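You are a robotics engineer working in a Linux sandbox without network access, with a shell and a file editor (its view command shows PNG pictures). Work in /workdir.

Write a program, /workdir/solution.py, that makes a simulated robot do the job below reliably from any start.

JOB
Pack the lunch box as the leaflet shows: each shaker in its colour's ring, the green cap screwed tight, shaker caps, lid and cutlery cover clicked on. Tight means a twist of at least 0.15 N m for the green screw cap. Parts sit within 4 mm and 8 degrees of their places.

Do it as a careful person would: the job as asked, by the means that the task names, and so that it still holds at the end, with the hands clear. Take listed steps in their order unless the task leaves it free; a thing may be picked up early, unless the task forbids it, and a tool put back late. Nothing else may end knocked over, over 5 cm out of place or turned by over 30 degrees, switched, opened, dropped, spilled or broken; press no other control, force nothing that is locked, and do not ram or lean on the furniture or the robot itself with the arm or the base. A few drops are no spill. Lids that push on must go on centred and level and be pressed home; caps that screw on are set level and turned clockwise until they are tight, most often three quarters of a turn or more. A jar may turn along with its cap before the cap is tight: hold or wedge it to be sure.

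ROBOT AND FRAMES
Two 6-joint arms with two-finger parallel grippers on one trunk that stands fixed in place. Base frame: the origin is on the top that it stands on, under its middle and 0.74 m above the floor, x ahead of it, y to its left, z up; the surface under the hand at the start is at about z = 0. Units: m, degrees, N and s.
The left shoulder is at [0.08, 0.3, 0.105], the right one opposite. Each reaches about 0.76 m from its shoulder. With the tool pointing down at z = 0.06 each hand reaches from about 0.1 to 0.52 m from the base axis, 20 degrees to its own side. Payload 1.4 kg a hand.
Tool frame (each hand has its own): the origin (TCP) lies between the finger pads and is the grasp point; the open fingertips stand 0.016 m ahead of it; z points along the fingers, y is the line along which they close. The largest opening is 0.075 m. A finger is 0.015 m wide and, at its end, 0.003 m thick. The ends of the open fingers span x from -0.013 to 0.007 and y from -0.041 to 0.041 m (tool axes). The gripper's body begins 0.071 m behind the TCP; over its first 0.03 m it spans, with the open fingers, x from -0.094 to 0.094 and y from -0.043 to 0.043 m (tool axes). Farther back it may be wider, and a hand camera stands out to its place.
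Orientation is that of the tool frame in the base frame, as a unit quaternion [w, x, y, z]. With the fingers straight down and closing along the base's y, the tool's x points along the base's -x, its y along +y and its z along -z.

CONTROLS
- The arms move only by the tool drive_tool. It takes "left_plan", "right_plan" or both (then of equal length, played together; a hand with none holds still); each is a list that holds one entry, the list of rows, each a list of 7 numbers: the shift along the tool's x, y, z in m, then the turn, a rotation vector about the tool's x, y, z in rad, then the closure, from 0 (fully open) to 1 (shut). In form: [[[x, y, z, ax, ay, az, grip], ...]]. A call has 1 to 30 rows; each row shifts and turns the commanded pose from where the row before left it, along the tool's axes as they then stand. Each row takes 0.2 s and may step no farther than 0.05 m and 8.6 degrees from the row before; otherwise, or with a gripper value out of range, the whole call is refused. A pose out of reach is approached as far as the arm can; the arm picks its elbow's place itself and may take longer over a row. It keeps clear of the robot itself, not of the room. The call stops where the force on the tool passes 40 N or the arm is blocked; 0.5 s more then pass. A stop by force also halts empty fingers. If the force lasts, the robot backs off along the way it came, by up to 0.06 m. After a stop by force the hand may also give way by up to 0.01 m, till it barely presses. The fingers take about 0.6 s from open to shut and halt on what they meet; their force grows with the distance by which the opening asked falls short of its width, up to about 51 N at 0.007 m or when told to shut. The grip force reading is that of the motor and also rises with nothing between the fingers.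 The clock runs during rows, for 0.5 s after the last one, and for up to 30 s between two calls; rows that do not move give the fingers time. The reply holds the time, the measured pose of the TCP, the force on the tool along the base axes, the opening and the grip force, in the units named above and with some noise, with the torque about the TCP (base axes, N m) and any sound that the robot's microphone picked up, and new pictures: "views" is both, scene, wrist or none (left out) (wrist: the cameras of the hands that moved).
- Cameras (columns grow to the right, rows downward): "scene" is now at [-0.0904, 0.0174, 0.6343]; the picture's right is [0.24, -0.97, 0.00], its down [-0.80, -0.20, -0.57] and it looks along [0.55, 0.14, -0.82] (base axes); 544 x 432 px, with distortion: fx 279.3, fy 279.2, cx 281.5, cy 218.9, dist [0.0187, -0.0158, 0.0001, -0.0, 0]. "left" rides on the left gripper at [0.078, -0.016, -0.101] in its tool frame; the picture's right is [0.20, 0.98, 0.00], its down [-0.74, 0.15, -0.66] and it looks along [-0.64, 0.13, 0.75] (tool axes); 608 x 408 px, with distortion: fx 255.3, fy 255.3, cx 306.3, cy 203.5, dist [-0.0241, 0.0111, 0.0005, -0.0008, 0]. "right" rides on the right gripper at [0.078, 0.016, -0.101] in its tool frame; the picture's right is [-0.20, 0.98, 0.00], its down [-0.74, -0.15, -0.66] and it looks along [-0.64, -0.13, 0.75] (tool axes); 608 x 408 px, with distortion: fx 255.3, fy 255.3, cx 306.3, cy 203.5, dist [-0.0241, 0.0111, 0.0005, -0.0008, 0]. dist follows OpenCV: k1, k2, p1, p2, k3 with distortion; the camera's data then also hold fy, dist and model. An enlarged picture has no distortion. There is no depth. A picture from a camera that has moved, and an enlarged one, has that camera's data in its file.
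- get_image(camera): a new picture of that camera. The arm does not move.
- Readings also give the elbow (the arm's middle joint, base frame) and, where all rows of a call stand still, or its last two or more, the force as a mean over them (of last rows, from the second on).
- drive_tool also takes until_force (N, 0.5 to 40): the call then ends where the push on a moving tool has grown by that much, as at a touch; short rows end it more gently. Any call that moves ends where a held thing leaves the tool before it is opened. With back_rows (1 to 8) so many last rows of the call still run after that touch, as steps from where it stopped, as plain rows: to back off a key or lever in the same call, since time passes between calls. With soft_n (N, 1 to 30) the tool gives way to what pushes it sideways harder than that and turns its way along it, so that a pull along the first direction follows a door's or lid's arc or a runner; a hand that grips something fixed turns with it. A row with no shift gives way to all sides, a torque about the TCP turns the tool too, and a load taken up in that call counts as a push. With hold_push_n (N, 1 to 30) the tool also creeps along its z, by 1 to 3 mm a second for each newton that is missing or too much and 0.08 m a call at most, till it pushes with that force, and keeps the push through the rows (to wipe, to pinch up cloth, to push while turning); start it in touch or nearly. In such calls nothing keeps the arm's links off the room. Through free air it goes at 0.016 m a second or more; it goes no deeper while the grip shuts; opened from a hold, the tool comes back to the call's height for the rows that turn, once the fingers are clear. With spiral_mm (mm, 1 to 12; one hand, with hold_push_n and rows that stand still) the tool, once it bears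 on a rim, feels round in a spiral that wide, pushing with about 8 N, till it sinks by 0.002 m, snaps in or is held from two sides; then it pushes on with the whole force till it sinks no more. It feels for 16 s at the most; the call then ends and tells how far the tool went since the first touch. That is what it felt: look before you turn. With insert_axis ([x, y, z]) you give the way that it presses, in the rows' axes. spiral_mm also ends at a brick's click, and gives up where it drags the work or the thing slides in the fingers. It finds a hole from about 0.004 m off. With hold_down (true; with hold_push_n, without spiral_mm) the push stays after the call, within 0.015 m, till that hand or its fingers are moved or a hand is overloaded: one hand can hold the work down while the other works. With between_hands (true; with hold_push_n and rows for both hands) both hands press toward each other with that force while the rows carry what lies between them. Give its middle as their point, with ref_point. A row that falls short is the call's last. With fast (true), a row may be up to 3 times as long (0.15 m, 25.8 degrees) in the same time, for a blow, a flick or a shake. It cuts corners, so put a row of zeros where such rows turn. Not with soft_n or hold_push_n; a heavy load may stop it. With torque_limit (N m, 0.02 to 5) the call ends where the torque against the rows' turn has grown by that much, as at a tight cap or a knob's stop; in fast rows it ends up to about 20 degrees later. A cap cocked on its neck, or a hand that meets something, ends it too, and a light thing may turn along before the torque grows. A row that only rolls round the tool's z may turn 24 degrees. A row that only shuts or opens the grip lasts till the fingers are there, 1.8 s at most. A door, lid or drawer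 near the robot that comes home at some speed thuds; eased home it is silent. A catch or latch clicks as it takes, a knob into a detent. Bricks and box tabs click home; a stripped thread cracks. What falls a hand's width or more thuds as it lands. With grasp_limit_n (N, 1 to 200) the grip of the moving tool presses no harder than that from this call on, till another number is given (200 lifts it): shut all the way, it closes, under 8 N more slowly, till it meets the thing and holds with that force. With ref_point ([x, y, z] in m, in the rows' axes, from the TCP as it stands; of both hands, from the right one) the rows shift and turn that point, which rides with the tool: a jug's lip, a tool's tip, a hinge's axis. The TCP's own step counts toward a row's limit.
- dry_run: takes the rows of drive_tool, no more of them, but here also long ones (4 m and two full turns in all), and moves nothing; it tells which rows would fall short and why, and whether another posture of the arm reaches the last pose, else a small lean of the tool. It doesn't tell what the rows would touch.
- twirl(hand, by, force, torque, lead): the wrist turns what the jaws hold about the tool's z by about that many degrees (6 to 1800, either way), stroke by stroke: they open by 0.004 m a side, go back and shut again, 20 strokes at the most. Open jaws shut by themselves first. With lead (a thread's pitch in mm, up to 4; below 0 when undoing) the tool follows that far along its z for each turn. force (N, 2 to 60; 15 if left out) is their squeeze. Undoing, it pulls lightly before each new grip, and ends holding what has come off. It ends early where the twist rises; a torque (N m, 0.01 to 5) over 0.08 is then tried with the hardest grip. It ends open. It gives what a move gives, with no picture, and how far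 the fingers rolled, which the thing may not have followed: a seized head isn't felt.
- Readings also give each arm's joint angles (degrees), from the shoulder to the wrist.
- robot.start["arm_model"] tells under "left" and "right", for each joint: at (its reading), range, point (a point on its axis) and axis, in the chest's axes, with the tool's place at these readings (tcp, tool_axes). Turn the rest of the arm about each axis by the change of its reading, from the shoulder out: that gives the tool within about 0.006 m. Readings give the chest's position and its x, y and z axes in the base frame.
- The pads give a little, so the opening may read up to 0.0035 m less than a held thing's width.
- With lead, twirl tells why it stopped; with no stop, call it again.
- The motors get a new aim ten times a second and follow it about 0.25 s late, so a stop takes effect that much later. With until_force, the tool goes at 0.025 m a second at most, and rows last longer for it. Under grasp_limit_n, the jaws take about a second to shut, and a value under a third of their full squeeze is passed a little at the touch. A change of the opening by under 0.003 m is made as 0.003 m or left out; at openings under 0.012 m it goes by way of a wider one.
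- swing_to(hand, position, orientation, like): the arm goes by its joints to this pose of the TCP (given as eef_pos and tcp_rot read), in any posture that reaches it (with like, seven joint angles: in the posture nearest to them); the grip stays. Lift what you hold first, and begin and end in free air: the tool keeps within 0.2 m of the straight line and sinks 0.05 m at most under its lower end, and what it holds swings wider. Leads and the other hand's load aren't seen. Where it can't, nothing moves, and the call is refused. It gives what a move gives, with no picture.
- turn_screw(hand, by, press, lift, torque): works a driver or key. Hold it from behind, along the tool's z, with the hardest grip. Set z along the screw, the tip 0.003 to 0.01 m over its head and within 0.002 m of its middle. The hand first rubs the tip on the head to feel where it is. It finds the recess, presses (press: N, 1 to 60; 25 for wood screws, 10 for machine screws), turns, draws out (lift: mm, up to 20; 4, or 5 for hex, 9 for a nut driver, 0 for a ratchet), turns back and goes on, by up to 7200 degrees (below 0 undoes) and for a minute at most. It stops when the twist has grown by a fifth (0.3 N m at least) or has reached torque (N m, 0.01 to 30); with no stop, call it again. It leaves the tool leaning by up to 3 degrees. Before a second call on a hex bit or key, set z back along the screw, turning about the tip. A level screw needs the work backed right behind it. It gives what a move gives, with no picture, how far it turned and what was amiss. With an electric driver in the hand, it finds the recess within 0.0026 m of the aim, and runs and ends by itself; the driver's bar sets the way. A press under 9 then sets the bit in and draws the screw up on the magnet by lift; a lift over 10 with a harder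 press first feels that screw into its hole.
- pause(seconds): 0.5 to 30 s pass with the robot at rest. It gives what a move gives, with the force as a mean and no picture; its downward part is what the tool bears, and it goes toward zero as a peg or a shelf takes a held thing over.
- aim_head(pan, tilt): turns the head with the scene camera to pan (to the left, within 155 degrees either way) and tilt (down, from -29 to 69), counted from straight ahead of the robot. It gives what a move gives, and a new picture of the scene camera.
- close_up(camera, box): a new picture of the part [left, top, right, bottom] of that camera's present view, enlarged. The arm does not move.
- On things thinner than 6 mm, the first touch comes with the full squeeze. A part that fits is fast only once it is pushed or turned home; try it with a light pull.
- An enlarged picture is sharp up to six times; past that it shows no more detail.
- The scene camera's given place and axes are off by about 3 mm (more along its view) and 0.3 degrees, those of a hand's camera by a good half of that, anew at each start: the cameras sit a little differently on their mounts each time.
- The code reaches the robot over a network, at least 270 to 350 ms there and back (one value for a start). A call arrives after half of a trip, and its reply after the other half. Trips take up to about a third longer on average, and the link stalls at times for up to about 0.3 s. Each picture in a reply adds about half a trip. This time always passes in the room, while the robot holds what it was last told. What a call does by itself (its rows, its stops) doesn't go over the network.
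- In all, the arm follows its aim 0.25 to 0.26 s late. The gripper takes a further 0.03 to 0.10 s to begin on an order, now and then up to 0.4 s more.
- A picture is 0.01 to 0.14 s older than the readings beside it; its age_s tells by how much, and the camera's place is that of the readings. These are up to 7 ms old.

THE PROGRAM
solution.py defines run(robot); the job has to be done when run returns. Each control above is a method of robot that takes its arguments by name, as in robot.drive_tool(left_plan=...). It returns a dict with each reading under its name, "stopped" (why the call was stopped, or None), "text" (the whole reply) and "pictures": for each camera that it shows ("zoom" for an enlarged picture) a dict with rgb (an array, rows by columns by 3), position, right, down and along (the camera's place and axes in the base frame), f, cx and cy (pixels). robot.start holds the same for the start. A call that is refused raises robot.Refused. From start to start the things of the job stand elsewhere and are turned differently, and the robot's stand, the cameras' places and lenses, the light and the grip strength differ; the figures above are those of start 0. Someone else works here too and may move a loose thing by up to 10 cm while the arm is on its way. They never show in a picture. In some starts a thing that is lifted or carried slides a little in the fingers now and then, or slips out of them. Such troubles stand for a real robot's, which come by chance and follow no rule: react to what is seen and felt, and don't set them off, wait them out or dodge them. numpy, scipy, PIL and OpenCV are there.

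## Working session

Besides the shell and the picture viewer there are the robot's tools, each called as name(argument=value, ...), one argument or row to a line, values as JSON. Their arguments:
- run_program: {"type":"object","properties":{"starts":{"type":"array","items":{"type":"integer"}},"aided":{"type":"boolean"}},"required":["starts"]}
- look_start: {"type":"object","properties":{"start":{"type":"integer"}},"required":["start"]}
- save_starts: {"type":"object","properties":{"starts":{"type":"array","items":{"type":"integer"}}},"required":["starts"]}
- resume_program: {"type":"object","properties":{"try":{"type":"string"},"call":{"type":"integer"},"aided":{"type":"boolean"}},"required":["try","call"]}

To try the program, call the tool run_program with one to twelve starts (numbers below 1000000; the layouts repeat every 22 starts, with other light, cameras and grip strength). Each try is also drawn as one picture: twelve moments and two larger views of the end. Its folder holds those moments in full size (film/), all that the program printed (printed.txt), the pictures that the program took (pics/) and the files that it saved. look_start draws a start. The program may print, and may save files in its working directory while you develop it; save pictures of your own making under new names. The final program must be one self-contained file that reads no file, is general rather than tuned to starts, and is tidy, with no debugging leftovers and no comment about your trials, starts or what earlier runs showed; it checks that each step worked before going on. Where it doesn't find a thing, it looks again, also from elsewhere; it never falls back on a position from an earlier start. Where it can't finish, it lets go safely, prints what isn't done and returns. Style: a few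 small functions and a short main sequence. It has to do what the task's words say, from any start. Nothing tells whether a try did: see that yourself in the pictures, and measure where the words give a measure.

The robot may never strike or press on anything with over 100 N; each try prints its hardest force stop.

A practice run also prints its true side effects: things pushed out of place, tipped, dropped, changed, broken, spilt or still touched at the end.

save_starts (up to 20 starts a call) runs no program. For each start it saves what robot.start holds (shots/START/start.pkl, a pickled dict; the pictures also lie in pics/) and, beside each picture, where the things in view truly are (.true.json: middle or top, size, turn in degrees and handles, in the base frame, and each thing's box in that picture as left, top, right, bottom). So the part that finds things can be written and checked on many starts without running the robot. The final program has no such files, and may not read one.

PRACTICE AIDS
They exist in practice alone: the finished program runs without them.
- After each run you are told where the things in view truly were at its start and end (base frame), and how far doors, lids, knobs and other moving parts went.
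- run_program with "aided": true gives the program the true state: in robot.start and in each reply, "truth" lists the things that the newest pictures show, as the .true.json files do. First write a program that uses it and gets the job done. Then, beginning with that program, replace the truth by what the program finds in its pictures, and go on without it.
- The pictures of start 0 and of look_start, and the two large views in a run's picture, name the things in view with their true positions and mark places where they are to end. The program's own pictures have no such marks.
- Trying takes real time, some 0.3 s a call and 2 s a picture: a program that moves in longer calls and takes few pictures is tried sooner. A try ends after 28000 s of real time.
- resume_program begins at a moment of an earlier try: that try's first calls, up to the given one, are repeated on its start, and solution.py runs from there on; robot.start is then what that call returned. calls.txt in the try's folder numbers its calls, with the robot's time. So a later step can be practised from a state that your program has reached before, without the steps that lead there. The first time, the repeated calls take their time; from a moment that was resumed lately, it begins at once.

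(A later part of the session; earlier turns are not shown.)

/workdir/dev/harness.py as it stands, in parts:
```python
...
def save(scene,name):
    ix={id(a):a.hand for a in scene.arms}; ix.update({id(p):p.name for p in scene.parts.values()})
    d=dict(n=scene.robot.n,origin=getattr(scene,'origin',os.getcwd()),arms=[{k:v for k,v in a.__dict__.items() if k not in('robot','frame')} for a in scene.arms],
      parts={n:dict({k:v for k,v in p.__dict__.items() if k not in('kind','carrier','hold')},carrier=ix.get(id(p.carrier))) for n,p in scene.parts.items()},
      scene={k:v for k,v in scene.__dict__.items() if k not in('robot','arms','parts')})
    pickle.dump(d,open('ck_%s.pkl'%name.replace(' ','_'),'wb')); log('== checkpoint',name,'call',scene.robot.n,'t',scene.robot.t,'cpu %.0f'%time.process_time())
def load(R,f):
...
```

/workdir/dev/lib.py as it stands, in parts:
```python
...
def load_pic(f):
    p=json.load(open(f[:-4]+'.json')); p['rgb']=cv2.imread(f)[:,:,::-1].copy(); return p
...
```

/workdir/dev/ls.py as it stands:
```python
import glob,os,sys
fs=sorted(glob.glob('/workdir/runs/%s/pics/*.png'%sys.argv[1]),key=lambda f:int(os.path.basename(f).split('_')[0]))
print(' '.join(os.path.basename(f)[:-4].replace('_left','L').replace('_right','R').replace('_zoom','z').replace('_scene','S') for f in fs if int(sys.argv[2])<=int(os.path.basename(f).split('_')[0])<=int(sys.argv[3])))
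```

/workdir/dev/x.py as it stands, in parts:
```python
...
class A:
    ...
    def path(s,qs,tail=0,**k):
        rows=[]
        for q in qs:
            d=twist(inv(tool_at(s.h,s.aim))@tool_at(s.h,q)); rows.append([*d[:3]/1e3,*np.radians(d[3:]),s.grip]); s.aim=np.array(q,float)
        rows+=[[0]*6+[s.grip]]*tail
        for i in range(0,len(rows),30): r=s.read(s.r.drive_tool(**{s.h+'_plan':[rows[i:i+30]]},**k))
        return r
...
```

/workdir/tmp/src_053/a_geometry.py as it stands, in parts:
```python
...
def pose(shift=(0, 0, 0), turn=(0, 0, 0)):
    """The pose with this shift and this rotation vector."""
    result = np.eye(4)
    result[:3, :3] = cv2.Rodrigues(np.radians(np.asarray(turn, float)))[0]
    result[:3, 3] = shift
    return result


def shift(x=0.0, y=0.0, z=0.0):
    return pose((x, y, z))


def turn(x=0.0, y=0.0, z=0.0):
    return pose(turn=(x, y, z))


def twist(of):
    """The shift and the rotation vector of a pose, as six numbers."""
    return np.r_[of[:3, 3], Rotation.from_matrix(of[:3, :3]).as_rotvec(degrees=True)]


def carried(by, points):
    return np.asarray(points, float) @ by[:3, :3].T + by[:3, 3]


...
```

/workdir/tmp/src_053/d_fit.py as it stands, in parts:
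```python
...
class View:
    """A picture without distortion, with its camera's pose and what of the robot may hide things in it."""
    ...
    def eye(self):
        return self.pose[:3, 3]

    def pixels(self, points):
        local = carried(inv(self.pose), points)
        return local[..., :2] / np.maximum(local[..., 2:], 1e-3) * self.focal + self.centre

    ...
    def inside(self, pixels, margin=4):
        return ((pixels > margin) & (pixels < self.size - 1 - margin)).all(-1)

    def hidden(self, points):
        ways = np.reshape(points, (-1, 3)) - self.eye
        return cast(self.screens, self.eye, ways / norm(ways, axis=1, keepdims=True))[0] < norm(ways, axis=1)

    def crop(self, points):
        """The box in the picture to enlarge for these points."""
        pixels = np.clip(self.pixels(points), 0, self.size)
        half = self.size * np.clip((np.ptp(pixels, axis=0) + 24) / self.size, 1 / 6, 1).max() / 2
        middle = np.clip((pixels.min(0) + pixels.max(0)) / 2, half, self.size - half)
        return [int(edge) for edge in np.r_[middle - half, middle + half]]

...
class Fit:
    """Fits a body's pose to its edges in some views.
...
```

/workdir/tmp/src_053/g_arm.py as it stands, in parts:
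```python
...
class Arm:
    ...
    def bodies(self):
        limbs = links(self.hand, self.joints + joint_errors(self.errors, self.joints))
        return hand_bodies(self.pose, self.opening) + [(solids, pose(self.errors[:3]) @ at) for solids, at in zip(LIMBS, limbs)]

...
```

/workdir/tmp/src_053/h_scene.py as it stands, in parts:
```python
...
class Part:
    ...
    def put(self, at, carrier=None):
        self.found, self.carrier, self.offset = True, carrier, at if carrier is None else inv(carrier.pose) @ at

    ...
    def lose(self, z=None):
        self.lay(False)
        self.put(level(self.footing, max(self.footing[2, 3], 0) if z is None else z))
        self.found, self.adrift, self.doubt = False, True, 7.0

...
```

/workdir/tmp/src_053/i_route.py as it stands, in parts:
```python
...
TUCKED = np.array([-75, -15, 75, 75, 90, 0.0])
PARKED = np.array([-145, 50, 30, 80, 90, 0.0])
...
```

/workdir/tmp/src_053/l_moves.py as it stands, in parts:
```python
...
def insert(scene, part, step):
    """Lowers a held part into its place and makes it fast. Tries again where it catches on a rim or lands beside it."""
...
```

```bash
cd /workdir; cp tmp/solution_053.py solution.py; cmp solution.py runs/053_start330/solution.py && echo "solution.py = tested file"; for s in 0 3 4 7 8 12 13 14 17 21; do echo "== $s"; grep -E "INJECT|LIES|Trouble|checkpoint (ice|lid|cover)|Not done|packed|TRUE" runs/054_start$s/log.txt | sed -e 's/Trouble: /T:/; s/array//g; s/  */ /g' | grep -v "on purpose" | cut -c1-110 | tr '\n' ';' | cut -c1-1150; echo; done
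```

```text
solution.py = tested file
== 0
INJECT ice pack 0.95 [349. 299. 52. 0. -0. 83.]; LIES [(([339., 289., 22.]), 75.0, 0, [0.004, 0.04])]; TRUE [-52.6 34.8 4. -0. ] tilt 0 top 40;== checkpoint ice pack call 216 t 513.3 cpu 36;T:the left arm was stopped: stopped in row 5 (left hand): the held thing left the tool; the commanded pose is ;T:the left arm was stopped: stopped in row 6 (left hand): the held thing left the tool; the commanded pose is ; TRUE [-328.8 -103.8 0. 23. ] tilt 0 top 39 stale;== checkpoint lid call 421 t 926.5 cpu 44;INJECT cover 0.28 [455. 550. 122. 5. -30. -44.]; LIES []; TRUE None;== checkpoint cover call 556 t 1216.8 cpu 50;The lunch box is packed.;

== 3
INJECT ice pack 0.01 [278. 176. 57. 0. 0. -4.]; LIES [(([283., 171., 18.]), -7.0, 0, [0.0, 0.036])];T:the box is not where it was; TRUE [ -53.5 36.9 4. -180. ] tilt 0 top 40;== checkpoint ice pack call 260 t 537.0 cpu 35;INJECT lid 0.23 [171. 677. 67. 0. 0. -20.]; LIES [];T:the left hand cannot get there with the lid;T:the lid is not where it was;T:the box is not where it was;

== 4
INJECT ice pack 0.02 [ 289. -365. 57. -0. 0. 3.]; LIES [(([ 290., -365., 18.]), -178.0, 0, [0.0, 0.036])]; TRUE [-56.4 36. 4. -0. ] tilt 0 top 40;== checkpoint ice pack call 182 t 406.8 cpu 35;INJECT lid 0.86 [ 324. -128. 97. 0. -0. 91.]; LIES [];T:not found: lid;T:not found: lid;

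== 7
INJECT ice pack 0.94 [342. 188. 51. -0. -0. -91.]; LIES [(([338., 184., 22.]), -90.0, 0, [0.004, 0.04])]; TRUE [-55.6 34. 4. 180. ] tilt 0 top 40;== checkpoint ice pack call 188 t 441.4 cpu 34;INJECT lid 0.37 [316. 355. 61. -0. 1. -1.]; LIES []; TRUE [-244.3 12.7 0. -73. ] tilt 5 top 59 stale;== checkpoint lid call 325 t 729.4 cpu 38;INJECT cover 0.03 [588. 483. 70. -0. 0. -86.]; LIES []; TRUE [-349.9 276.9 0. -178. ] tilt 0 top 21 stale;== checkpoint cover call 447 t 972.6 cpu 42;The lunch box is packed.;

== 8
INJECT ice pack 0.03 [ 563. -385. 22. -2. -1. 69.]; LIES [(([ 548., -379., 18.]), -111.0, 0, [0.0, 0.036])]; TRUE [-56. 35. 4. 0.] tilt 0 top 40;== checkpoint ice pack call 223 t 502.7 cpu 40;INJECT lid 0.38 [324. 209. 75. -1. 1. -83.]; LIES []; TRUE [-205. 1. 0. 9.] tilt 11 top 87 stale;== checkpoint lid call 447 t 1069.7 cpu 52;INJECT cover 0.52 [451. 197. 89. -1. 0. -62.]; LIES [];

== 12
INJECT ice pack 0.01 [236. 9. 60. 0. -0. -32.]; LIES [(([217., -5., 18.]), -33.0, 0, [0.0, 0.036])]; TRUE [-56. 33.7 4. -0. ] tilt 0 top 40;== checkpoint ice pack call 186 t 417.9 cpu 32;T:the left hand cannot get there with the lid;T:the left hand cannot get there with the lid;T:the left hand cannot get there with the lid;T:the left hand cannot get there with the lid;T:the left hand cannot get there with the lid;T:the left hand cannot get there with the lid;T:the left hand cannot get there with the lid;T:the left hand cannot get there with the lid;T:the left hand cannot get there with the lid;

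== 13
INJECT ice pack 0.95 [242. 514. 51. 0. 0. 86.]; LIES [(([237., 516., 22.]), -93.0, 0, [0.004, 0.04])]; TRUE [-54.7 37.3 4. -1. ] tilt 0 top 40;== checkpoint ice pack call 218 t 477.2 cpu 36;INJECT lid 0.03 [142. 745. 57. -0. 0. -23.]; LIES []; TRUE [-283.1 -79.9 0. 71. ] tilt 0 top 39 stale;== checkpoint lid call 346 t 718.9 cpu 40;INJECT cover 0.25 [311. 678. 104. -14. 14. 28.]; LIES []; TRUE [-248.6 99.9 0. 113. ] tilt 4 top 33 stale;== checkpoint cover call 497 t 1020.6 cpu 50;The lunch box is packed.;

== 14
INJECT ice pack 0.93 [306. 367. 53. 1. 0. 9.]; LIES [(([307., 366., 27.]), 0.0, 90, [0.004, 0.05])];T:the left hand cannot get there with the ice pack;T:the ice pack is not where it was;T:the fingers missed the ice pack;T:the fingers missed the ice pack;T:the fingers missed the ice pack;T:the fingers missed the ice pack;T:the fingers missed the ice pack;T:the fingers missed the ice pack;T:the fingers missed the ice pack;Not done: ice pack, lid, cover;

== 17
INJECT ice pack 0.34 [238. 191. 62. 1. -0. 34.]; LIES [(([177., 189., 18.]), -159.0, 0, [0.0, 0.036])]; TRUE [-55.8 36. 4. -0. ] tilt 0 top 40;== checkpoint ice pack call 183 t 436.4 cpu 33;INJECT lid 0.19 [296. 493. 65. 0. -1. -25.]; LIES []; TRUE [-223.2 -30.2 0. 75. ] tilt 0 top 39 stale;== checkpoint lid call 305 t 688.5 cpu 37;INJECT cover 0.43 [402. 511. 104. -5. 11. -22.]; LIES [];T:the cover is not where it was; TRUE None;== checkpoint cover call 553 t 1264.0 cpu 48;The lunch box is packed.;

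== 21
INJECT ice pack 0.06 [ 165. 162. 58. 0. 0. -118.]; LIES [(([150., 164., 18.]), 48.0, 0, [0.0, 0.036])]; TRUE [-51.9 34.3 4. -0. ] tilt 0 top 40;== checkpoint ice pack call 301 t 725.6 cpu 37;INJECT lid 0.46 [307. 492. 75. -0. -0. 47.]; LIES [];T:not found: lid;
```

```bash
cd /workdir; python3 - <<'E'
from PIL import Image, ImageDraw
W,H=640,470
sheet=Image.new('RGB',(W*2,H*2))
for k,s in enumerate((3,4,21,14)):
    im=Image.open(f'runs/054_start{s}/film.png').crop((60,600,600,1000)).resize((W,H))
    ImageDraw.Draw(im).text((5,5),str(s),fill='magenta')
    sheet.paste(im,(k%2*W,k//2*H))
sheet.save('tmp/ends.png')
E
for s in 3 21; do echo "== $s"; grep -n -v -E "^\s+(at|blur|side view|comb|settle)|^$" runs/054_start$s/log.txt | sed -n '/INJECT ice/,/Traceback/p' | cut -c1-140 | head -48; done
```

```text
== 3
15:INJECT ice pack 0.01 [278. 176.  57.   0.   0.  -4.]
16:  LIES [(array([283., 171.,  18.]), -7.0, 0, [0.0, 0.036])]
18:Trouble: opened on purpose
19:--- ice pack # 105
20:plan ice pack 3.5 ('left', 0.0) None 0.0 3.5
22:  locate ice pack 1.0 167 [ 1.2 -1.5 -1.9 -0.4  1.4 -0.6]
23:  locate ice pack 1.0 364 [-0.2  0.1  0.4  0.2 -0.   0. ]
25:  grasp ice pack [-0.2 -0.2 -0.5 -0.1 -0.3 -0.1] opening 46.0 46 20.9
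27:  in hand ice pack 0.98 316 [-1.5  0.1 -0.1  0.3  1.5  0. ]
28:  wide box 0.12 0.13 [-2.1 -2.7 -1.3 -0.   0.   1.4]
29:  lost box 0.12 590
31:Trouble: the box is not where it was
32:--- ice pack # 169
33:  in hand ice pack 1.0 313 [-0.2 -0.1  0.4  0.3  0.   0.2]
35:plan ice pack 3.5 ('left', 0.0) None 0.0 3.5
37:  locate ice pack 1.0 167 [-1.3 -1.  -0.8 -0.   0.1  0.1]
38:  locate ice pack 1.0 364 [-0.2  0.3  0.6 -0.   0.2 -0. ]
40:  grasp ice pack [ 0.4  0.  -0.2 -0.2  0.  -0.2] opening 46.0 46 20.9
42:  in hand ice pack 1.0 310 [-1.4  0.1 -0.3  0.5  1.2  0.2]
43:  locate box 0.89 604 [-0.6 -2.7 -0.3 -1.4 -0.6  0.3]
45:  down [-0.2 -0.3  1.7  0.1 -0.   0. ] [0.2 0.3 1.7]
46:  astray 0.86 0.88 [1.  0.8 1.1] [-0.7 -0.6 -0.1  0.7  0.1 -0.1]
48:  locate box 0.87 762 [-0.2  0.   0.4  0.6  0.2 -0.1]
49:  verify ice pack 0.98 160 [-0.9 -0.9  0.1  0.  -0.   0.3] [0.9 0.9]
50:  TRUE [ -53.5   36.9    4.  -180. ] tilt 0 top 40
51:== checkpoint ice pack call 260 t 537.0 cpu 35
52:--- lid # 260
53:  locate box 0.92 783 [-0.9  0.9 -4.6  0.7  0.2 -0.2]
54:  verify ice pack 1.0 128 [-0.8 -1.1 -0.  -0.7  0.1  0.7] [0.8 1.1]
55:plan lid 0.8 ('left', 0.0) None 0.7 0.1
57:  locate box 0.91 854 [ 0.2 -0.1  0.7 -0.5 -0.   0. ]
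59:  locate lid 0.84 897 [ 0.5  1.4  1.9  0.2  0.1 -0.3]
60:  locate lid 0.9 885 [-0.6  0.1  0.7  0.1  0.1  0. ]
62:  grasp lid [-0.2 -0.5  0.7 -0.1  0.  -0. ] opening 55.5 55.5 52.7
63:INJECT lid 0.23 [171. 677.  67.   0.   0. -20.]
64:  LIES []
66:Trouble: opened on purpose
67:--- lid # 290
92:  locate box 0.9 775 [-1.   1.2 -5.1  1.2  0.2 -0.2]
93:  verify ice pack 0.99 122 [-0.8 -1.1 -0.  -0.7  0.1  0.7] [0.8 1.1]
94:plan lid 0.3 ('left', 0.0) None 0.2 0.1
96:  propped box 0.81 0.82 875 [ 0.1 -0.1 -0.1  0.1 -0.  -0. ]
97:  locate box 0.81 877 [ 0.1 -0.1 -0.1  0.1 -0.   0. ]
99:  wide lid 0.28 0.22 [ 0.9 -0.3 13.8 -1.   0.   0. ]
100:  propped lid 0.28 0.74 357 [  3.1 -15.4  82.   -4.2  38.3  -0.8]
101:  locate lid 0.74 357 [  3.1 -15.4  82.   -4.2  38.3  -0.8]
103:Trouble: the left hand cannot get there with the lid
104:--- lid # 416
== 21
39:INJECT ice pack 0.06 [ 165.  162.   58.    0.    0. -118.]
40:  LIES [(array([150., 164.,  18.]), 48.0, 0, [0.0, 0.036])]
42:Trouble: opened on purpose
43:--- ice pack # 220
44:plan ice pack 3.8 ('left', 0.0) None 0.2 3.6
46:  locate ice pack 1.0 174 [ 2.7  2.1  3.9 -0.9 -0.5  0.8]
47:  locate ice pack 0.99 364 [-0.3 -0.2  0.7  0.1 -0.2 -0.1]
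49:  grasp ice pack [-0.3  0.5  0.4 -0.2  0.1  0.2] opening 45.8 46 22.9
51:  in hand ice pack 0.99 307 [ 0.6  0.   0.1  0.4 -1.1 -0.1]
52:  locate box 0.77 792 [-1.2  2.7  1.7 -0.1 -0.1  0.3]
54:  down [-0.2  0.7  0.6  0.2 -0.   0.1] [ 0.2 -0.7  0.6]
55:  astray 0.75 0.87 [ 0.2 -1.1  0.7] [-0.8  0.2 -0.5  0.1 -0.1 -0. ]
57:  locate box 0.75 987 [-0.1 -0.2 -0.2  0.  -0.  -0. ]
58:  verify ice pack 0.95 160 [-0.1  1.   0.1  0.1 -0.1 -0.1] [ 0.1 -1. ]
59:  TRUE [-51.9  34.3   4.   -0. ] tilt 0 top 40
60:== checkpoint ice pack call 301 t 725.6 cpu 37
61:--- lid # 301
62:  locate box 0.92 803 [ 0.6 -1.8  1.1  0.2  0.1 -0.3]
63:  verify ice pack 1.0 182 [-3.3  0.4  0.  -0.  -0.1 -0. ] [ 3.3 -0.4]
65:  locate box 0.77 990 [-0.1  0.2  0.1  0.  -0.  -0.1]
66:  verify ice pack 0.95 160 [-0.   1.   0.1  0.  -0.2  0. ] [ 0. -1.]
67:plan lid 0.3 ('left', 0.0) None 0.2 0.1
69:  locate box 0.87 852 [-2.2 -0.1  0.7  0.  -0.   0.2]
71:  locate lid 0.82 893 [-0.7  4.4  1.6  0.1  0.1  0.2]
72:  locate lid 0.9 880 [-1.1 -0.2  0.8  0.1  0.1  0.1]
74:  grasp lid [ 0.5 -0.3  1.   0.   0.1 -0.1] opening 55.4 55.5 45.5
75:INJECT lid 0.46 [307. 492.  75.  -0.  -0.  47.]
76:  LIES []
78:Trouble: opened on purpose
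79:--- lid # 334
105:Trouble: not found: lid
106:--- lid # 452
128:Traceback (most recent call last):
```

View /workdir/tmp/ends.png

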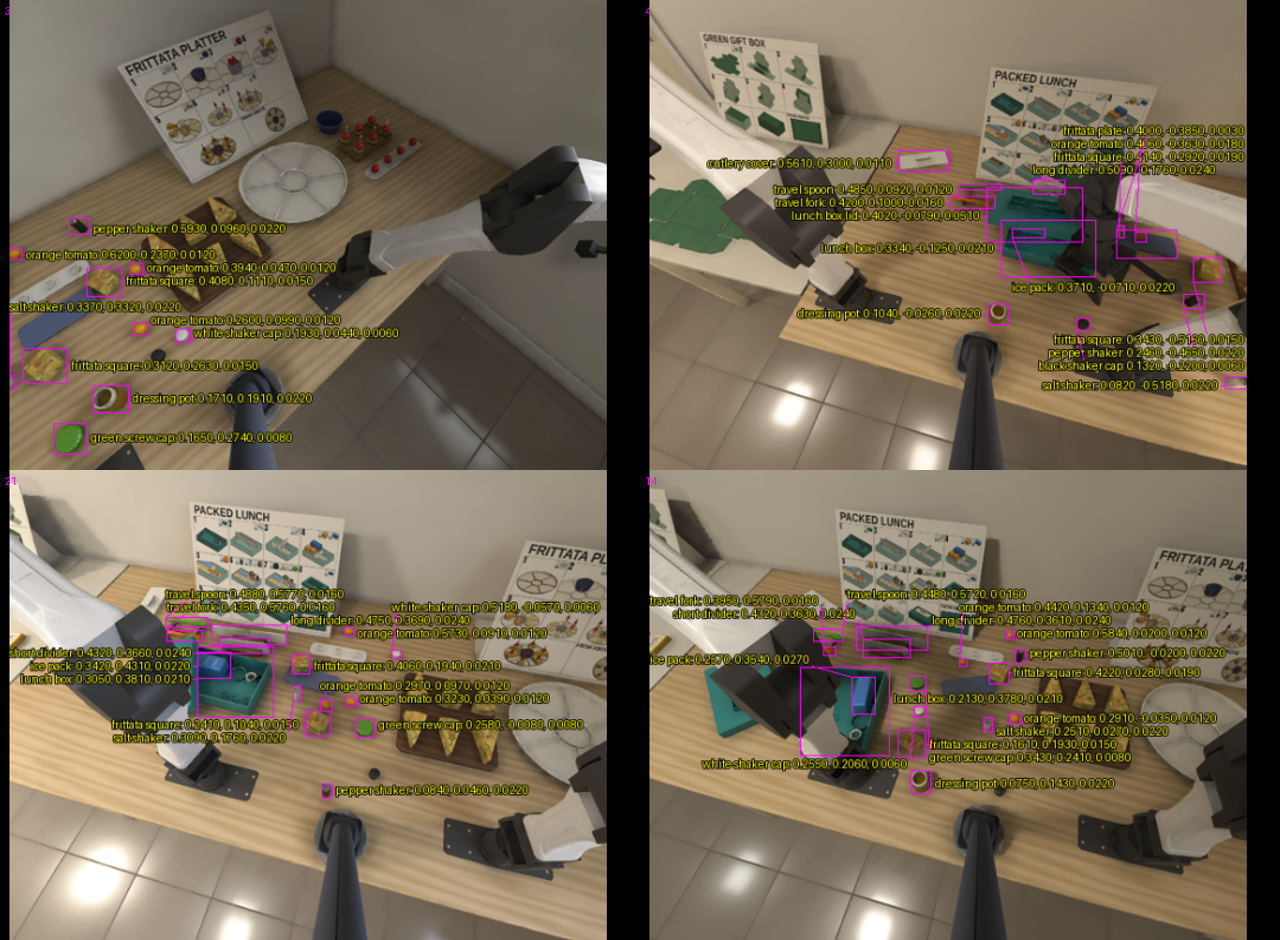

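```bash
cd /workdir; cat dev/harness.py | cut -c1-220 | head -80; ls runs/054_start21; for s in 3 4 21; do grep -n -E "^--- lid" runs/054_start$s/log.txt | tr '\n' ' '; echo; done; python3 dev/ls.py 054_start21 330 400
```

```text
"""Development wrapper: logs calls, saves fit overlays, pickles the scene at checkpoints."""
import sys,traceback,types
sys.path.insert(0,'/workdir/dev')
import lib
from lib import *
G=lib.__dict__
LOG=open('log.txt','w',buffering=1)
def log(*a): print(*a,file=LOG)
KNOWN={'time','chest position','chest axes','head pan, tilt',''}
class Rec:
    def __init__(s,robot): s.r=robot; s.Refused=robot.Refused; s.start=robot.start; s.n=0; s.truth={}; s.log=[]; s.t=0; s.kept=[]; s.lags=[]; s.see(robot.start)
    scene=None; cap=1800
    def keep(s,view,part,fit,guess=None):
        v=copy(view); v.__dict__={k:x for k,x in v.__dict__.items() if k not in('smooth','tint','screens')}; v._likeness={}
        s.kept.append(dict(n=s.n,view=v,name=part.name,guess=fit.guess if guess is None else guess,hold=part.hold[1:],pose=fit.pose,tool=part.carrier.pose,hand=part.carrier.hand,parts={n:p.pose for n,p in s.scene.parts.i
    def mark(s,scene,step):
        log('  TRUE',inbox(s,scene[step.part])); save(scene,step.part)
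    def see(s,r):
        seen={}
        for t in r.get('truth') or []: seen.setdefault(t['name'],[]).append(t)
        s.truth.update(seen); s.fresh=seen
    def __getattr__(s,n):
        if n.startswith('__'): raise AttributeError(n)
        def f(**k):
            s.n+=1
            if s.n>s.cap: raise KeyboardInterrupt('cap')
            r=getattr(s.r,n)(**k); s.see(r); s.last=r; s.t=r.get('time',s.t)
            s.log.append((s.n,n,{a:b for a,b in k.items()},{a:b for a,b in r.items() if a not in('pictures',)}))
            if n=='drive_tool' and s.scene:
                for a in s.scene.arms:
                    if a.hand+'_plan' in k: s.lags.append((s.n,a.hand,a.joints.copy(),joints_for(a.hand,reading(r,a.hand)),a.aim.copy(),a.goal.copy(),a.sense.copy(),0,a.push,len(k[a.hand+'_plan'][0])))
            if r.get('stopped'): log('#%d STOP'%s.n,r['stopped'])
            t=r.get('text','')
            for l in t.split('\n'):
                if l.split(':')[0] not in KNOWN and not l.startswith(('stops so far','stopped in','left_','right_','left joints','right joints')) and n in('drive_tool','swing_to'): log('#%d'%s.n,l[:200])
            return r
        return f
TRUE={'box':'lunch box','lid':'lunch box lid','cover':'cutlery cover','frittata':'frittata square','tomato':'orange tomato','pot':'dressing pot','green cap':'green screw cap','white cap':'white shaker cap','black cap':'b
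def true_of(R,part):
    n=part.name.rstrip(' 123'); T=[truth_pose(t) for t in R.truth.get(TRUE.get(n,n),[])]
    return min(T,key=lambda t:norm(t[:3,3]-part.pose[:3,3])) if T and part.known else None
def err(R,part,at=None):
    t=true_of(R,part); at=part.pose if at is None else at
    if t is None: return None
    return np.r_[at[:3,3]-t[:3,3],wrapped(heading(at[:,0])-heading(t[:,0]),part.kind.period) if part.kind.period else 0].round(1)
def save(scene,name):
    ix={id(a):a.hand for a in scene.arms}; ix.update({id(p):p.name for p in scene.parts.values()})
    d=dict(n=scene.robot.n,origin=getattr(scene,'origin',os.getcwd()),arms=[{k:v for k,v in a.__dict__.items() if k not in('robot','frame')} for a in scene.arms],
      parts={n:dict({k:v for k,v in p.__dict__.items() if k not in('kind','carrier','hold')},carrier=ix.get(id(p.carrier))) for n,p in scene.parts.items()},
      scene={k:v for k,v in scene.__dict__.items() if k not in('robot','arms','parts')})
    pickle.dump(d,open('ck_%s.pkl'%name.replace(' ','_'),'wb')); log('== checkpoint',name,'call',scene.robot.n,'t',scene.robot.t,'cpu %.0f'%time.process_time())
def load(R,f):
    d=pickle.load(open(f,'rb')); scene=Scene.__new__(Scene); scene.robot=R; scene.arms=[]; scene.__dict__.update(d.get('scene',{})); scene.origin=d.get('origin',os.path.dirname(f))
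    for a in d['arms']:
        arm=Arm.__new__(Arm); arm.__dict__.update(push=0,refused=[],heard=''); arm.__dict__.update(a); arm.robot=R; scene.arms.append(arm)
        if 'frame' not in a: arm.frame=View(R.r.get_image(camera=arm.hand)['pictures'][arm.hand] if hasattr(R,'r') else load_pic('/workdir/start0/pics/000_%s.png'%arm.hand))
        else: arm.frame=a['frame']
    scene.parts={n:Part(n,G['THINGS'][n]) for n in d['parts']}
    ix={a.hand:a for a in scene.arms}; ix.update(scene.parts)
    for n,p in d['parts'].items(): scene.parts[n].__dict__.update(p,carrier=ix.get(p['carrier']))
    if R is not None: R.n=d['n']; R.scene=scene
    return scene
def main(fn):
    def run(robot):
        R=Rec(robot); G['print']=G['note']=log
        try: fn(R)
        except BaseException: traceback.print_exc(file=LOG); print(traceback.format_exc()[-600:])
        pickle.dump(R.log,open('log.pkl','wb')); pickle.dump(R.lags,open('lags.pkl','wb')); pickle.dump([dict(k,view=k['view'].__dict__) for k in R.kept],open('kept.pkl','wb')); import resource; print('calls',R.n,'t',R.t
    return run
# ---- overlays of every fit made through refit
_refit=G['refit']; os.makedirs('fits',exist_ok=True)
def refit(scene,part,view,*a,**k):
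    f=_refit(scene,part,view,*a,**k)
    if scene.robot is not None and getattr(f,'outlines',None):
        im=cv2.resize(view.rgb,None,fx=2,fy=2,interpolation=cv2.INTER_CUBIC); o=f.outlines[0]; P=view.pixels(carried(f.pose,o.points))*2+.5
        for p,c in zip(P,o.coloured): cv2.circle(im,(int(p[0]*16),int(p[1]*16)),14,(255,0,255) if c else (255,255,0),-1,cv2.LINE_AA,4)
        lo=np.maximum(P.min(0)-60,0).astype(int); hi=(P.max(0)+60).astype(int)
        refit.n+=1; cv2.imwrite('fits/%03d_%d_%s.jpg'%(scene.robot.n,refit.n%10,part.name.replace(' ','_')),im[lo[1]:hi[1],lo[0]:hi[0],::-1])
    return f
refit.n=0; G['refit']=refit
calls.txt
ck_calibrated.pkl
ck_ice_pack.pkl
film
film.png
fits
kept.pkl
lags.pkl
log.pkl
log.txt
pics
printed.txt
solution.py
52:--- lid # 260 67:--- lid # 290 104:--- lid # 416 115:--- lid # 429 149:--- lid # 551 
37:--- lid # 182 52:--- lid # 216 79:--- lid # 337 106:--- lid # 456 
61:--- lid # 301 79:--- lid # 334 106:--- lid # 452 
333L 338L 345S 346z 353L 355L 357L 359L 373S 381S 382z 383z 384S 385z 386z 387S 388z 389z 390S 391z 392z 393S 394z 395z 396S 397z 398z
```

```bash
cd /workdir; sed -n '/^class Outline/,$p' src/d_fit.py
```

```text
class Outline:
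    """The points on a body's edges that a view should show, and the change of colour expected across each."""

    def __init__(self, view, solids, at, others=(), most=500):
        self.view = view
        points, along = self._edge_points(solids, at, most)
        pixels = view.pixels(carried(at, points))
        across = (view.pixels(carried(at, points + 0.1 * along)) - pixels)[:, ::-1] * (1, -1)
        across /= norm(across, axis=1, keepdims=True) + 1e-9
        depth = norm(carried(at, points) - view.eye, axis=1)
        gap = np.maximum(1.5, 0.4 * view.focal[0] / depth)[:, None]
        rays = view.rays(np.r_[pixels - gap * across, pixels, pixels + gap * across])
        traced = cast([(solids, at), *others, *view.screens], view.eye, rays)
        reach, colour, normal = (np.array(np.split(part, 3)) for part in traced)
        reach = np.minimum(reach, 1e4)
        seam = (colour[0] == colour[2]) & ((normal[0] * normal[2]).sum(1) > 0.95) & (abs(reach[0] - reach[2]) < 4)
        keep = (reach[1] > depth - 1.5) & ~seam & (colour != 'robot').all(0)
        self.points, self.across, self.origin = points[keep], across[keep], pixels[keep]
        self.change = np.array([np.subtract(COLOURS[b][0], COLOURS[a][0]) for a, b in colour[::2, keep].T]).reshape(-1, 3)
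        self.change[:, 0] = np.sign(self.change[:, 0]) * np.maximum(abs(self.change[:, 0]) - 0.7, 0) / 2
        self.coloured = norm(self.change, axis=1) > 0.1

    def _edge_points(self, solids, at, most):
        view, eye = self.view, carried(inv(at), self.view.eye)
        start, end, first, second = np.concatenate([solid.edges for solid in solids]).transpose(1, 0, 2)
        horizon = ((start - eye) * first).sum(1) * ((start - eye) * second).sum(1) < 0
        keep = horizon | ((first * second).sum(1) < 0.8)
        start, way = start[keep], (end - start)[keep]
        length = np.r_[0, norm(way, axis=1).cumsum()]
        mark = np.linspace(0, length[-1], 8 * most + 2)[1:-1]
        edge = np.searchsorted(length, mark) - 1
        along = way[edge] / norm(way[edge], axis=1, keepdims=True)
        points = start[edge] + along * (mark - length[edge])[:, None]
        shown = np.flatnonzero(view.inside(view.pixels(carried(at, points))))
        apart = 2.5 * norm(eye) / view.focal[0] / (mark[1] - mark[0])
        shown = shown[::int(max(len(shown) / most, apart, 0.5) + 0.5)]
        return points[shown], along[shown]

    def search(self, span):
        """Looks across each edge point. Gives the offsets (pixels) and strengths of the likely edges there."""
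        pitch = max(1.0, span / 16)
        steps = np.arange(-np.ceil(span / pitch) - 4, np.ceil(span / pitch) + 5) * pitch
        line = self.origin[:, None] + steps[:, None] * self.across[:, None]
        side = self.across[:, None, ::-1] * (1.2, -1.2)
        colours = (self.view.sample(line) + self.view.sample(line + side) + self.view.sample(line - side)) / 3
        profile = tints(colours)
        slope, contrast = (norm(values[:, 4:-2] - values[:, 2:-4], axis=2) for values in (colours, profile))
        before, peak, after = slope[:, :-2], slope[:, 1:-1], slope[:, 2:]
        offset = steps[4:-4] + pitch * np.clip((after - before) / (2 * (2 * peak - before - after) + 1e-6), -0.5, 0.5)
        strength = ((peak >= before) & (peak > after)) * (1 - 1 / (1 + (contrast[:, 1:-1] / 0.07) ** 2))
        step = (profile[:, 6:-2] + profile[:, 7:-1] - profile[:, 2:-6] - profile[:, 1:-7]) / 2
        match = np.einsum('psc,pc->ps', step, self.change) / ((self.change ** 2).sum(1, keepdims=True) + 1e-6)
        return offset, strength * np.where(self.coloured[:, None], np.clip(2.5 * match - 0.2, 0.03, 1), 0.5)

    def misses(self, at):
        """How far each point lies across its edge from where the search began, and how that goes with the pose."""
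        tried = [at] + [at @ pose(d[:3], d[3:]) for d in 0.01 * np.eye(6)]
        across = ((self.view.pixels([carried(t, self.points) for t in tried]) - self.origin) * self.across).sum(2)
        return across[0], (across[1:] - across[0]).T / 0.01


class Fit:
    """Fits a body's pose to its edges in some views.

    `loose` says how far the body may have shifted and turned from the guess, about the pose `pivot` if one is
    given, and `span` how far to look for edges. `score` is the share of colour edges that the pictures bear out,
    `doubt` what is left uncertain."""

    def __init__(self, views, solids, guess, loose, span, others=(), pivot=None, most=500):
        self.guess, self.pose = guess, guess
        self.score, self.count, self.doubt = 0.0, 0, np.maximum(loose, 1e-3)
        lever = np.eye(4) if pivot is None else inv(pivot) @ guess
        seen = np.array([twist(lever @ pose(d[:3], d[3:]) @ inv(lever)) for d in 0.01 * np.eye(6)]) / 0.01 / self.doubt
        self.prior = seen @ seen.T
        for wide in (span, span / 2.5, span / 8):
            self.outlines = [Outline(view, solids, self.pose, others, most) for view in views]
            self.outlines = [outline for outline in self.outlines if len(outline.points) > 5]
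            if not self.outlines:
                return
            scales = [self._scale(outline) for outline in self.outlines]
            found = [outline.search(max(wide * s, 4)) for outline, s in zip(self.outlines, scales)]
            for window in wide * np.array([0.6, 0.4, 0.28, 0.2]):
                self._step(found, scales, window, wide == span)
        self._rate(found, scales)

    def _scale(self, outline):
        """Pixels to the millimetre."""
        return outline.view.focal[0] / np.median(norm(carried(self.pose, outline.points) - outline.view.eye, axis=1))

    def _step(self, found, scales, within, coarse):
        weight = self.prior
        pull = -weight @ twist(inv(self.guess) @ self.pose)
        for outline, (offset, strength), scale in zip(self.outlines, found, scales):
            now, slope = outline.misses(self.pose)
            miss, window = offset - now[:, None], max(within * scale, 0.9)
            belief = strength * np.exp(-0.5 * (miss / window) ** 2)
            belief *= np.where(outline.coloured, 1, 0.3 if coarse else 1)[:, None] / (belief.sum(1, keepdims=True) + 0.15)
            trust = min(30 / len(now), 1) / max(min(window, 2.5), 0.25 * scale) ** 2
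            weight = weight + trust * slope.T @ (slope * belief.sum(1, keepdims=True))
            pull = pull + trust * slope.T @ (belief * miss).sum(1)
        step = np.linalg.solve(weight, pull)
        self.pose, self.doubt = self.pose @ pose(step[:3], step[3:]), np.sqrt(np.diag(inv(weight)))

    def _rate(self, found, scales):
        borne, coloured = [], []
        for outline, (offset, strength), scale in zip(self.outlines, found, scales):
            close = abs(offset - outline.misses(self.pose)[0][:, None]) < max(1.3, 0.7 * scale)
            borne.append(np.minimum((strength * close).max(1) / 0.4, 1))
            coloured.append(outline.coloured)
        borne, coloured = np.concatenate(borne), np.concatenate(coloured)
        self.count = len(borne)
        self.score = np.average(borne, weights=np.where(coloured, 1, 0.15))
```

```bash
cd /workdir/tmp/w; cat > lidviews.py <<'E'
import sys; sys.path.insert(0,'/workdir/dev')
from harness import *
import glob,re
def views_of(run,a,b):
    fs=sorted(glob.glob(f'/workdir/runs/{run}/pics/*_zoom.png'),key=lambda f:int(os.path.basename(f).split('_')[0]))
    out=[]
    for f in fs:
        n=int(os.path.basename(f).split('_')[0])
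        if a<=n<=b:
            v=View(load_pic(f)); v.n=n
            if v.eye[2]>550: out.append(v)
    return out
if __name__=='__main__':
    for s,c in ((3,290),(4,216),(21,334),(7,0),(8,0),(13,0),(17,0)):
        print(s,[v.n for v in views_of(f'054_start{s}',max(c,150),c+130 if c else 420)])
E
python3 lidviews.py; grep -h -A4 "INJECT lid" ../../runs/054_start{7,8,13,17}/log.txt | grep -E "INJECT|---"
```

```text
3 [299, 332, 333, 335, 336, 338, 339, 341, 342, 344, 345, 347, 348, 354, 355, 357, 358, 360, 361, 363, 364, 366, 367, 369, 370]
4 [217, 255, 256, 258, 259, 261, 262, 264, 265, 267, 268, 270, 271, 277, 278, 280, 281, 283, 284, 286, 287, 289, 290, 292, 293]
21 [346, 382, 383, 385, 386, 388, 389, 391, 392, 394, 395, 397, 398, 404, 405, 407, 408, 410, 411, 413, 414, 416, 417, 419, 420]
7 [150, 152, 153, 155, 156, 158, 159, 165, 166, 168, 169, 171, 172, 174, 175, 177, 178, 180, 181, 227, 262, 263, 265, 266, 268, 269, 271, 272, 274, 275, 277, 278, 284, 285, 287, 288, 290, 291, 293, 294, 296, 297, 299, 300, 306, 369, 402, 403, 405, 406, 408, 409, 411, 412, 414, 415, 417, 418]
8 [150, 151, 153, 154, 156, 157, 159, 160, 162, 163, 165, 166, 172, 173, 175, 176, 178, 179, 181, 182, 184, 185, 187, 188, 264, 298, 299, 301, 302, 304, 305, 307, 308, 310, 311, 313, 314, 320, 321, 323, 324, 326, 327, 329, 330, 332, 333, 335, 336]
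13 [173, 174, 176, 177, 179, 180, 182, 183, 185, 186, 188, 189, 195, 196, 198, 199, 201, 202, 204, 205, 207, 208, 210, 211, 257, 293, 294, 296, 297, 299, 300, 302, 303, 305, 306, 308, 309, 315, 316, 318, 319, 321, 322, 324, 325, 327, 328, 330, 331, 337, 388]
17 [150, 152, 153, 155, 156, 162, 163, 165, 166, 168, 169, 171, 172, 174, 175, 177, 178, 220, 255, 256, 258, 259, 261, 262, 264, 265, 267, 268, 270, 271, 277, 278, 280, 281, 283, 284, 286, 287, 289, 290, 292, 293, 299, 346, 382, 383, 385, 386, 388, 389, 391, 392, 394, 395, 397, 398, 404, 405, 407, 408, 410, 411, 413, 414, 416, 417, 419, 420]
INJECT lid 0.37 [316. 355.  61.  -0.   1.  -1.]
--- lid # 219
INJECT lid 0.38 [324. 209.  75.  -1.   1. -83.]
--- lid # 254
INJECT lid 0.03 [142. 745.  57.  -0.   0. -23.]
--- lid # 251
INJECT lid 0.19 [296. 493.  65.   0.  -1. -25.]
--- lid # 214
```

```bash
cd /workdir/tmp/w; cat > lidfind.py <<'E'
from lidviews import *
import time
CASES={3:(332,(171,677,-20)),4:(255,(324,-128,91)),21:(382,(307,492,47)),7:(262,(316,355,-1)),8:(298,(324,209,-83)),17:(255,(296,493,-25))}
def case(s):
    n,(x,y,h)=CASES[s]; scene=load(None,f'/workdir/runs/054_start{s}/ck_ice_pack.pkl')
    views=views_of(f'054_start{s}',n,n+38)
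    for k,v in enumerate(views):
        for a in scene.arms: a.joints=PARKED if k<12 else TUCKED
        v.screens=[b for a in scene.arms for b in a.bodies()]+[scene['leaflet'].body]
    lid=scene['lid']; lid.put(pose((x,y,0),(0,0,h))); lid.lose(0)
    return scene,lid,views
if __name__=='__main__':
    ims=[]
    for s in CASES:
        scene,lid,views=case(s)
        def seen(v):
            P=lid.hem; return (v.inside(v.pixels(P))&~v.hidden(P)).mean()
        v=max(views,key=seen); im=v.rgb.copy()
        for p in v.pixels(lid.hem): cv2.circle(im,tuple(int(c) for c in p),2,(255,0,255),-1)
        cv2.putText(im,f'{s} #{v.n} {seen(v):.2f}',(5,25),0,.9,(255,0,255),2); ims.append(cv2.resize(im,(540,432)))
    cv2.imwrite('../a.png',np.vstack([np.hstack(ims[:3]),np.hstack(ims[3:])])[:,:,::-1])
E
python3 lidfind.py
```

```text
(no output)
```

View /workdir/tmp/a.png

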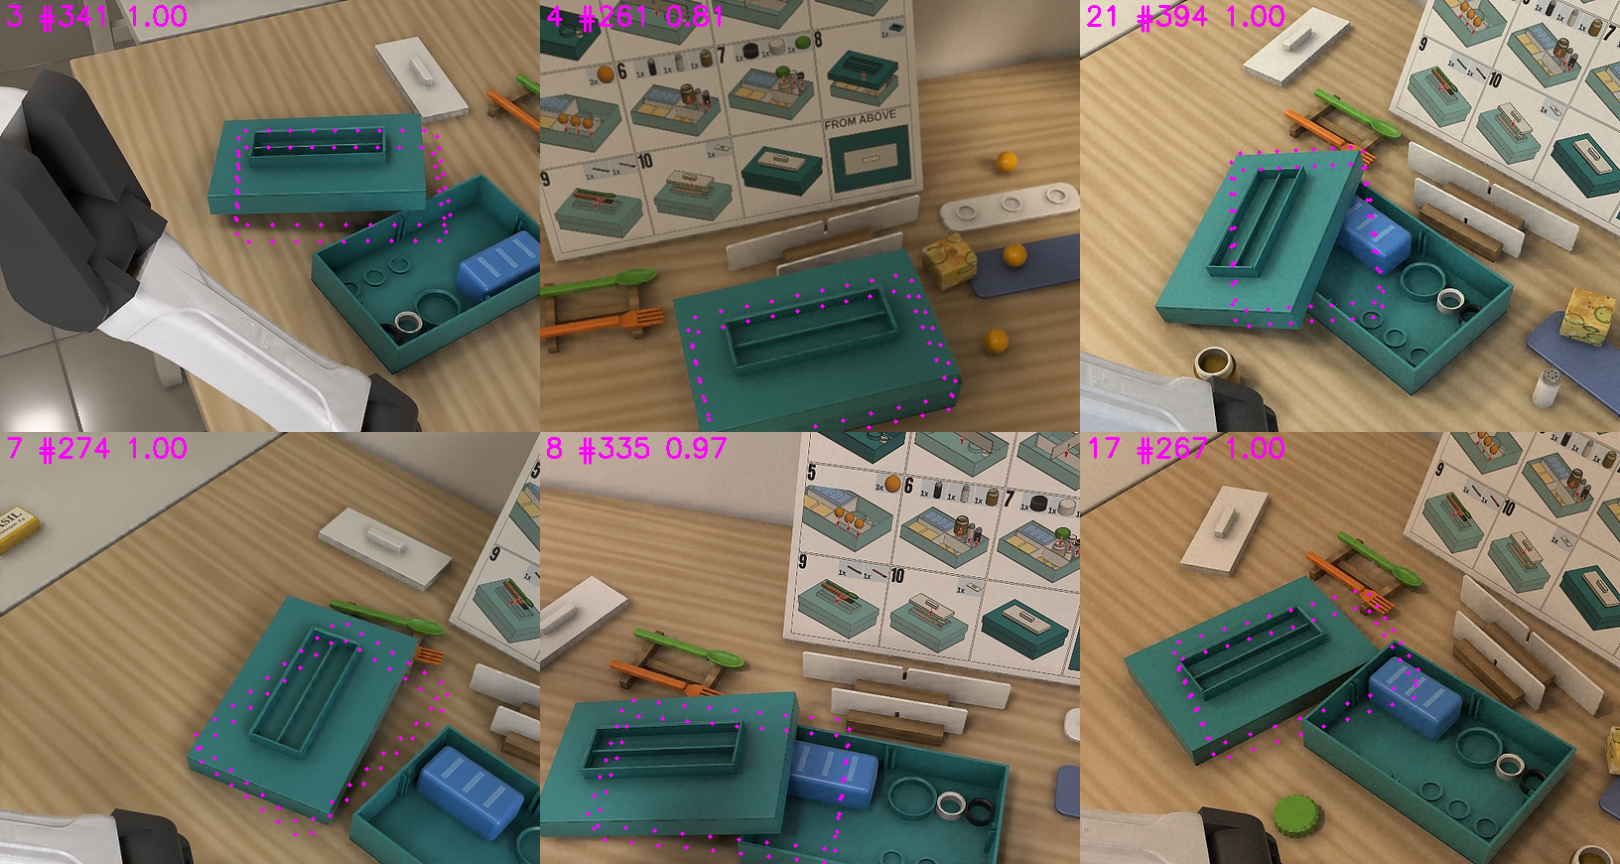

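```bash
cd /workdir/tmp/w; cat > lidfit.py <<'E'
from lidfind import *
import sys
def leaning(scene, part, view, reach):
    span, fits = 4 + part.kind.radius / 7, []
    tilts = [turn()] + [turn(z=way) @ turn(y=tilt) @ turn(z=-way) for tilt in (10, 22, 36) for way in range(0, 360, 45)]
    shifts=[(0,0)]+[carried(turn(z=way),(reach,0,0))[:2] for way in range(0,360,60)]*bool(reach)
    for tilt, height, aside in product(tilts, (0, 20, 42), shifts):
        at = shift(*aside)@shift(*part.pose[:3, 3]) @ tilt @ shift(*-part.pose[:3, 3]) @ part.pose
        at = shift(z=height - carried(at, part.kind.hem)[:, 2].min()) @ at
        fits.append(Fit([view], part.kind.solids, at, (span, span, 10, 6, 6, 6), span, scene.bodies(part), most=200))
    fits = [G['_refit'](scene, part, view, (6, 6, 6, 4, 4, 4), span / 2.5, guess=each.pose) if 0 else Fit([view],part.kind.solids,each.pose,(6,6,6,4,4,4),span/2.5,scene.bodies(part),None,1500)
            for each in sorted(fits, key=lambda each: -each.score * min(each.count, 100))[:8]]
    return sorted(fits,key=lambda each: -each.score * (carried(each.pose, part.kind.hem)[:, 2].min() > -7))
ims=[]
for s in map(int,sys.argv[2:]):
    scene,lid,views=case(s)
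    def seen(v):
        P=lid.hem; return (v.inside(v.pixels(P))&~v.hidden(P)).mean()
    v=max(views,key=seen); t=time.time()
    fits=leaning(scene,lid,v,float(sys.argv[1])); f=fits[0]
    print(s,'%.0fs'%(time.time()-t),[round(float(x.score),2) for x in fits[:5]],f.count,twist(inv(lid.pose)@f.pose).round(),'low',carried(f.pose,lid.kind.hem)[:,2].min().round())
    im=v.rgb.copy()
    for p in v.pixels(carried(f.pose,f.outlines[0].points)): cv2.circle(im,tuple(int(c) for c in p),1,(255,0,255),-1)
    cv2.imwrite(f'lf{s}.png',cv2.resize(im,(500,400))[:,:,::-1])
E
(OMP_NUM_THREADS=1 python3 lidfit.py 35 3 4 21 & OMP_NUM_THREADS=1 python3 lidfit.py 35 7 8 17; wait); python3 -c "
import cv2,numpy as np
i=[cv2.imread(f'lf{s}.png') for s in (3,4,21,7,8,17)]; cv2.imwrite('../a.png',np.vstack([np.hstack(i[:3]),np.hstack(i[3:])]))"
```

```text
7 8s [0.94, 0.94, 0.93, 0.62, 0.62] 1136 [ 3. 26. 10.  1. -5. 17.] low -2.0
8 9s [0.97, 0.97, 0.97, 0.97, 0.97] 1043 [-48.  -4.  21.  -3. -10.   1.] low -3.0
17 8s [0.94, 0.93, 0.93, 0.93, 0.93] 1056 [-40.  23.   4.   0.  -0.  12.] low 3.0
3 7s [0.95, 0.95, 0.95, 0.95, 0.95] 1008 [-24.  17.  16.  -8.  -6.  -5.] low -6.0
4 9s [0.94, 0.94, 0.94, 0.94, 0.94] 1032 [ 9.  2. 39.  0.  2. -0.] low 34.0
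21 8s [0.52, 0.5, 0.5, 0.45, 0.43] 1044 [-32.  25.  52. -15.  18. -10.] low 1.0
```

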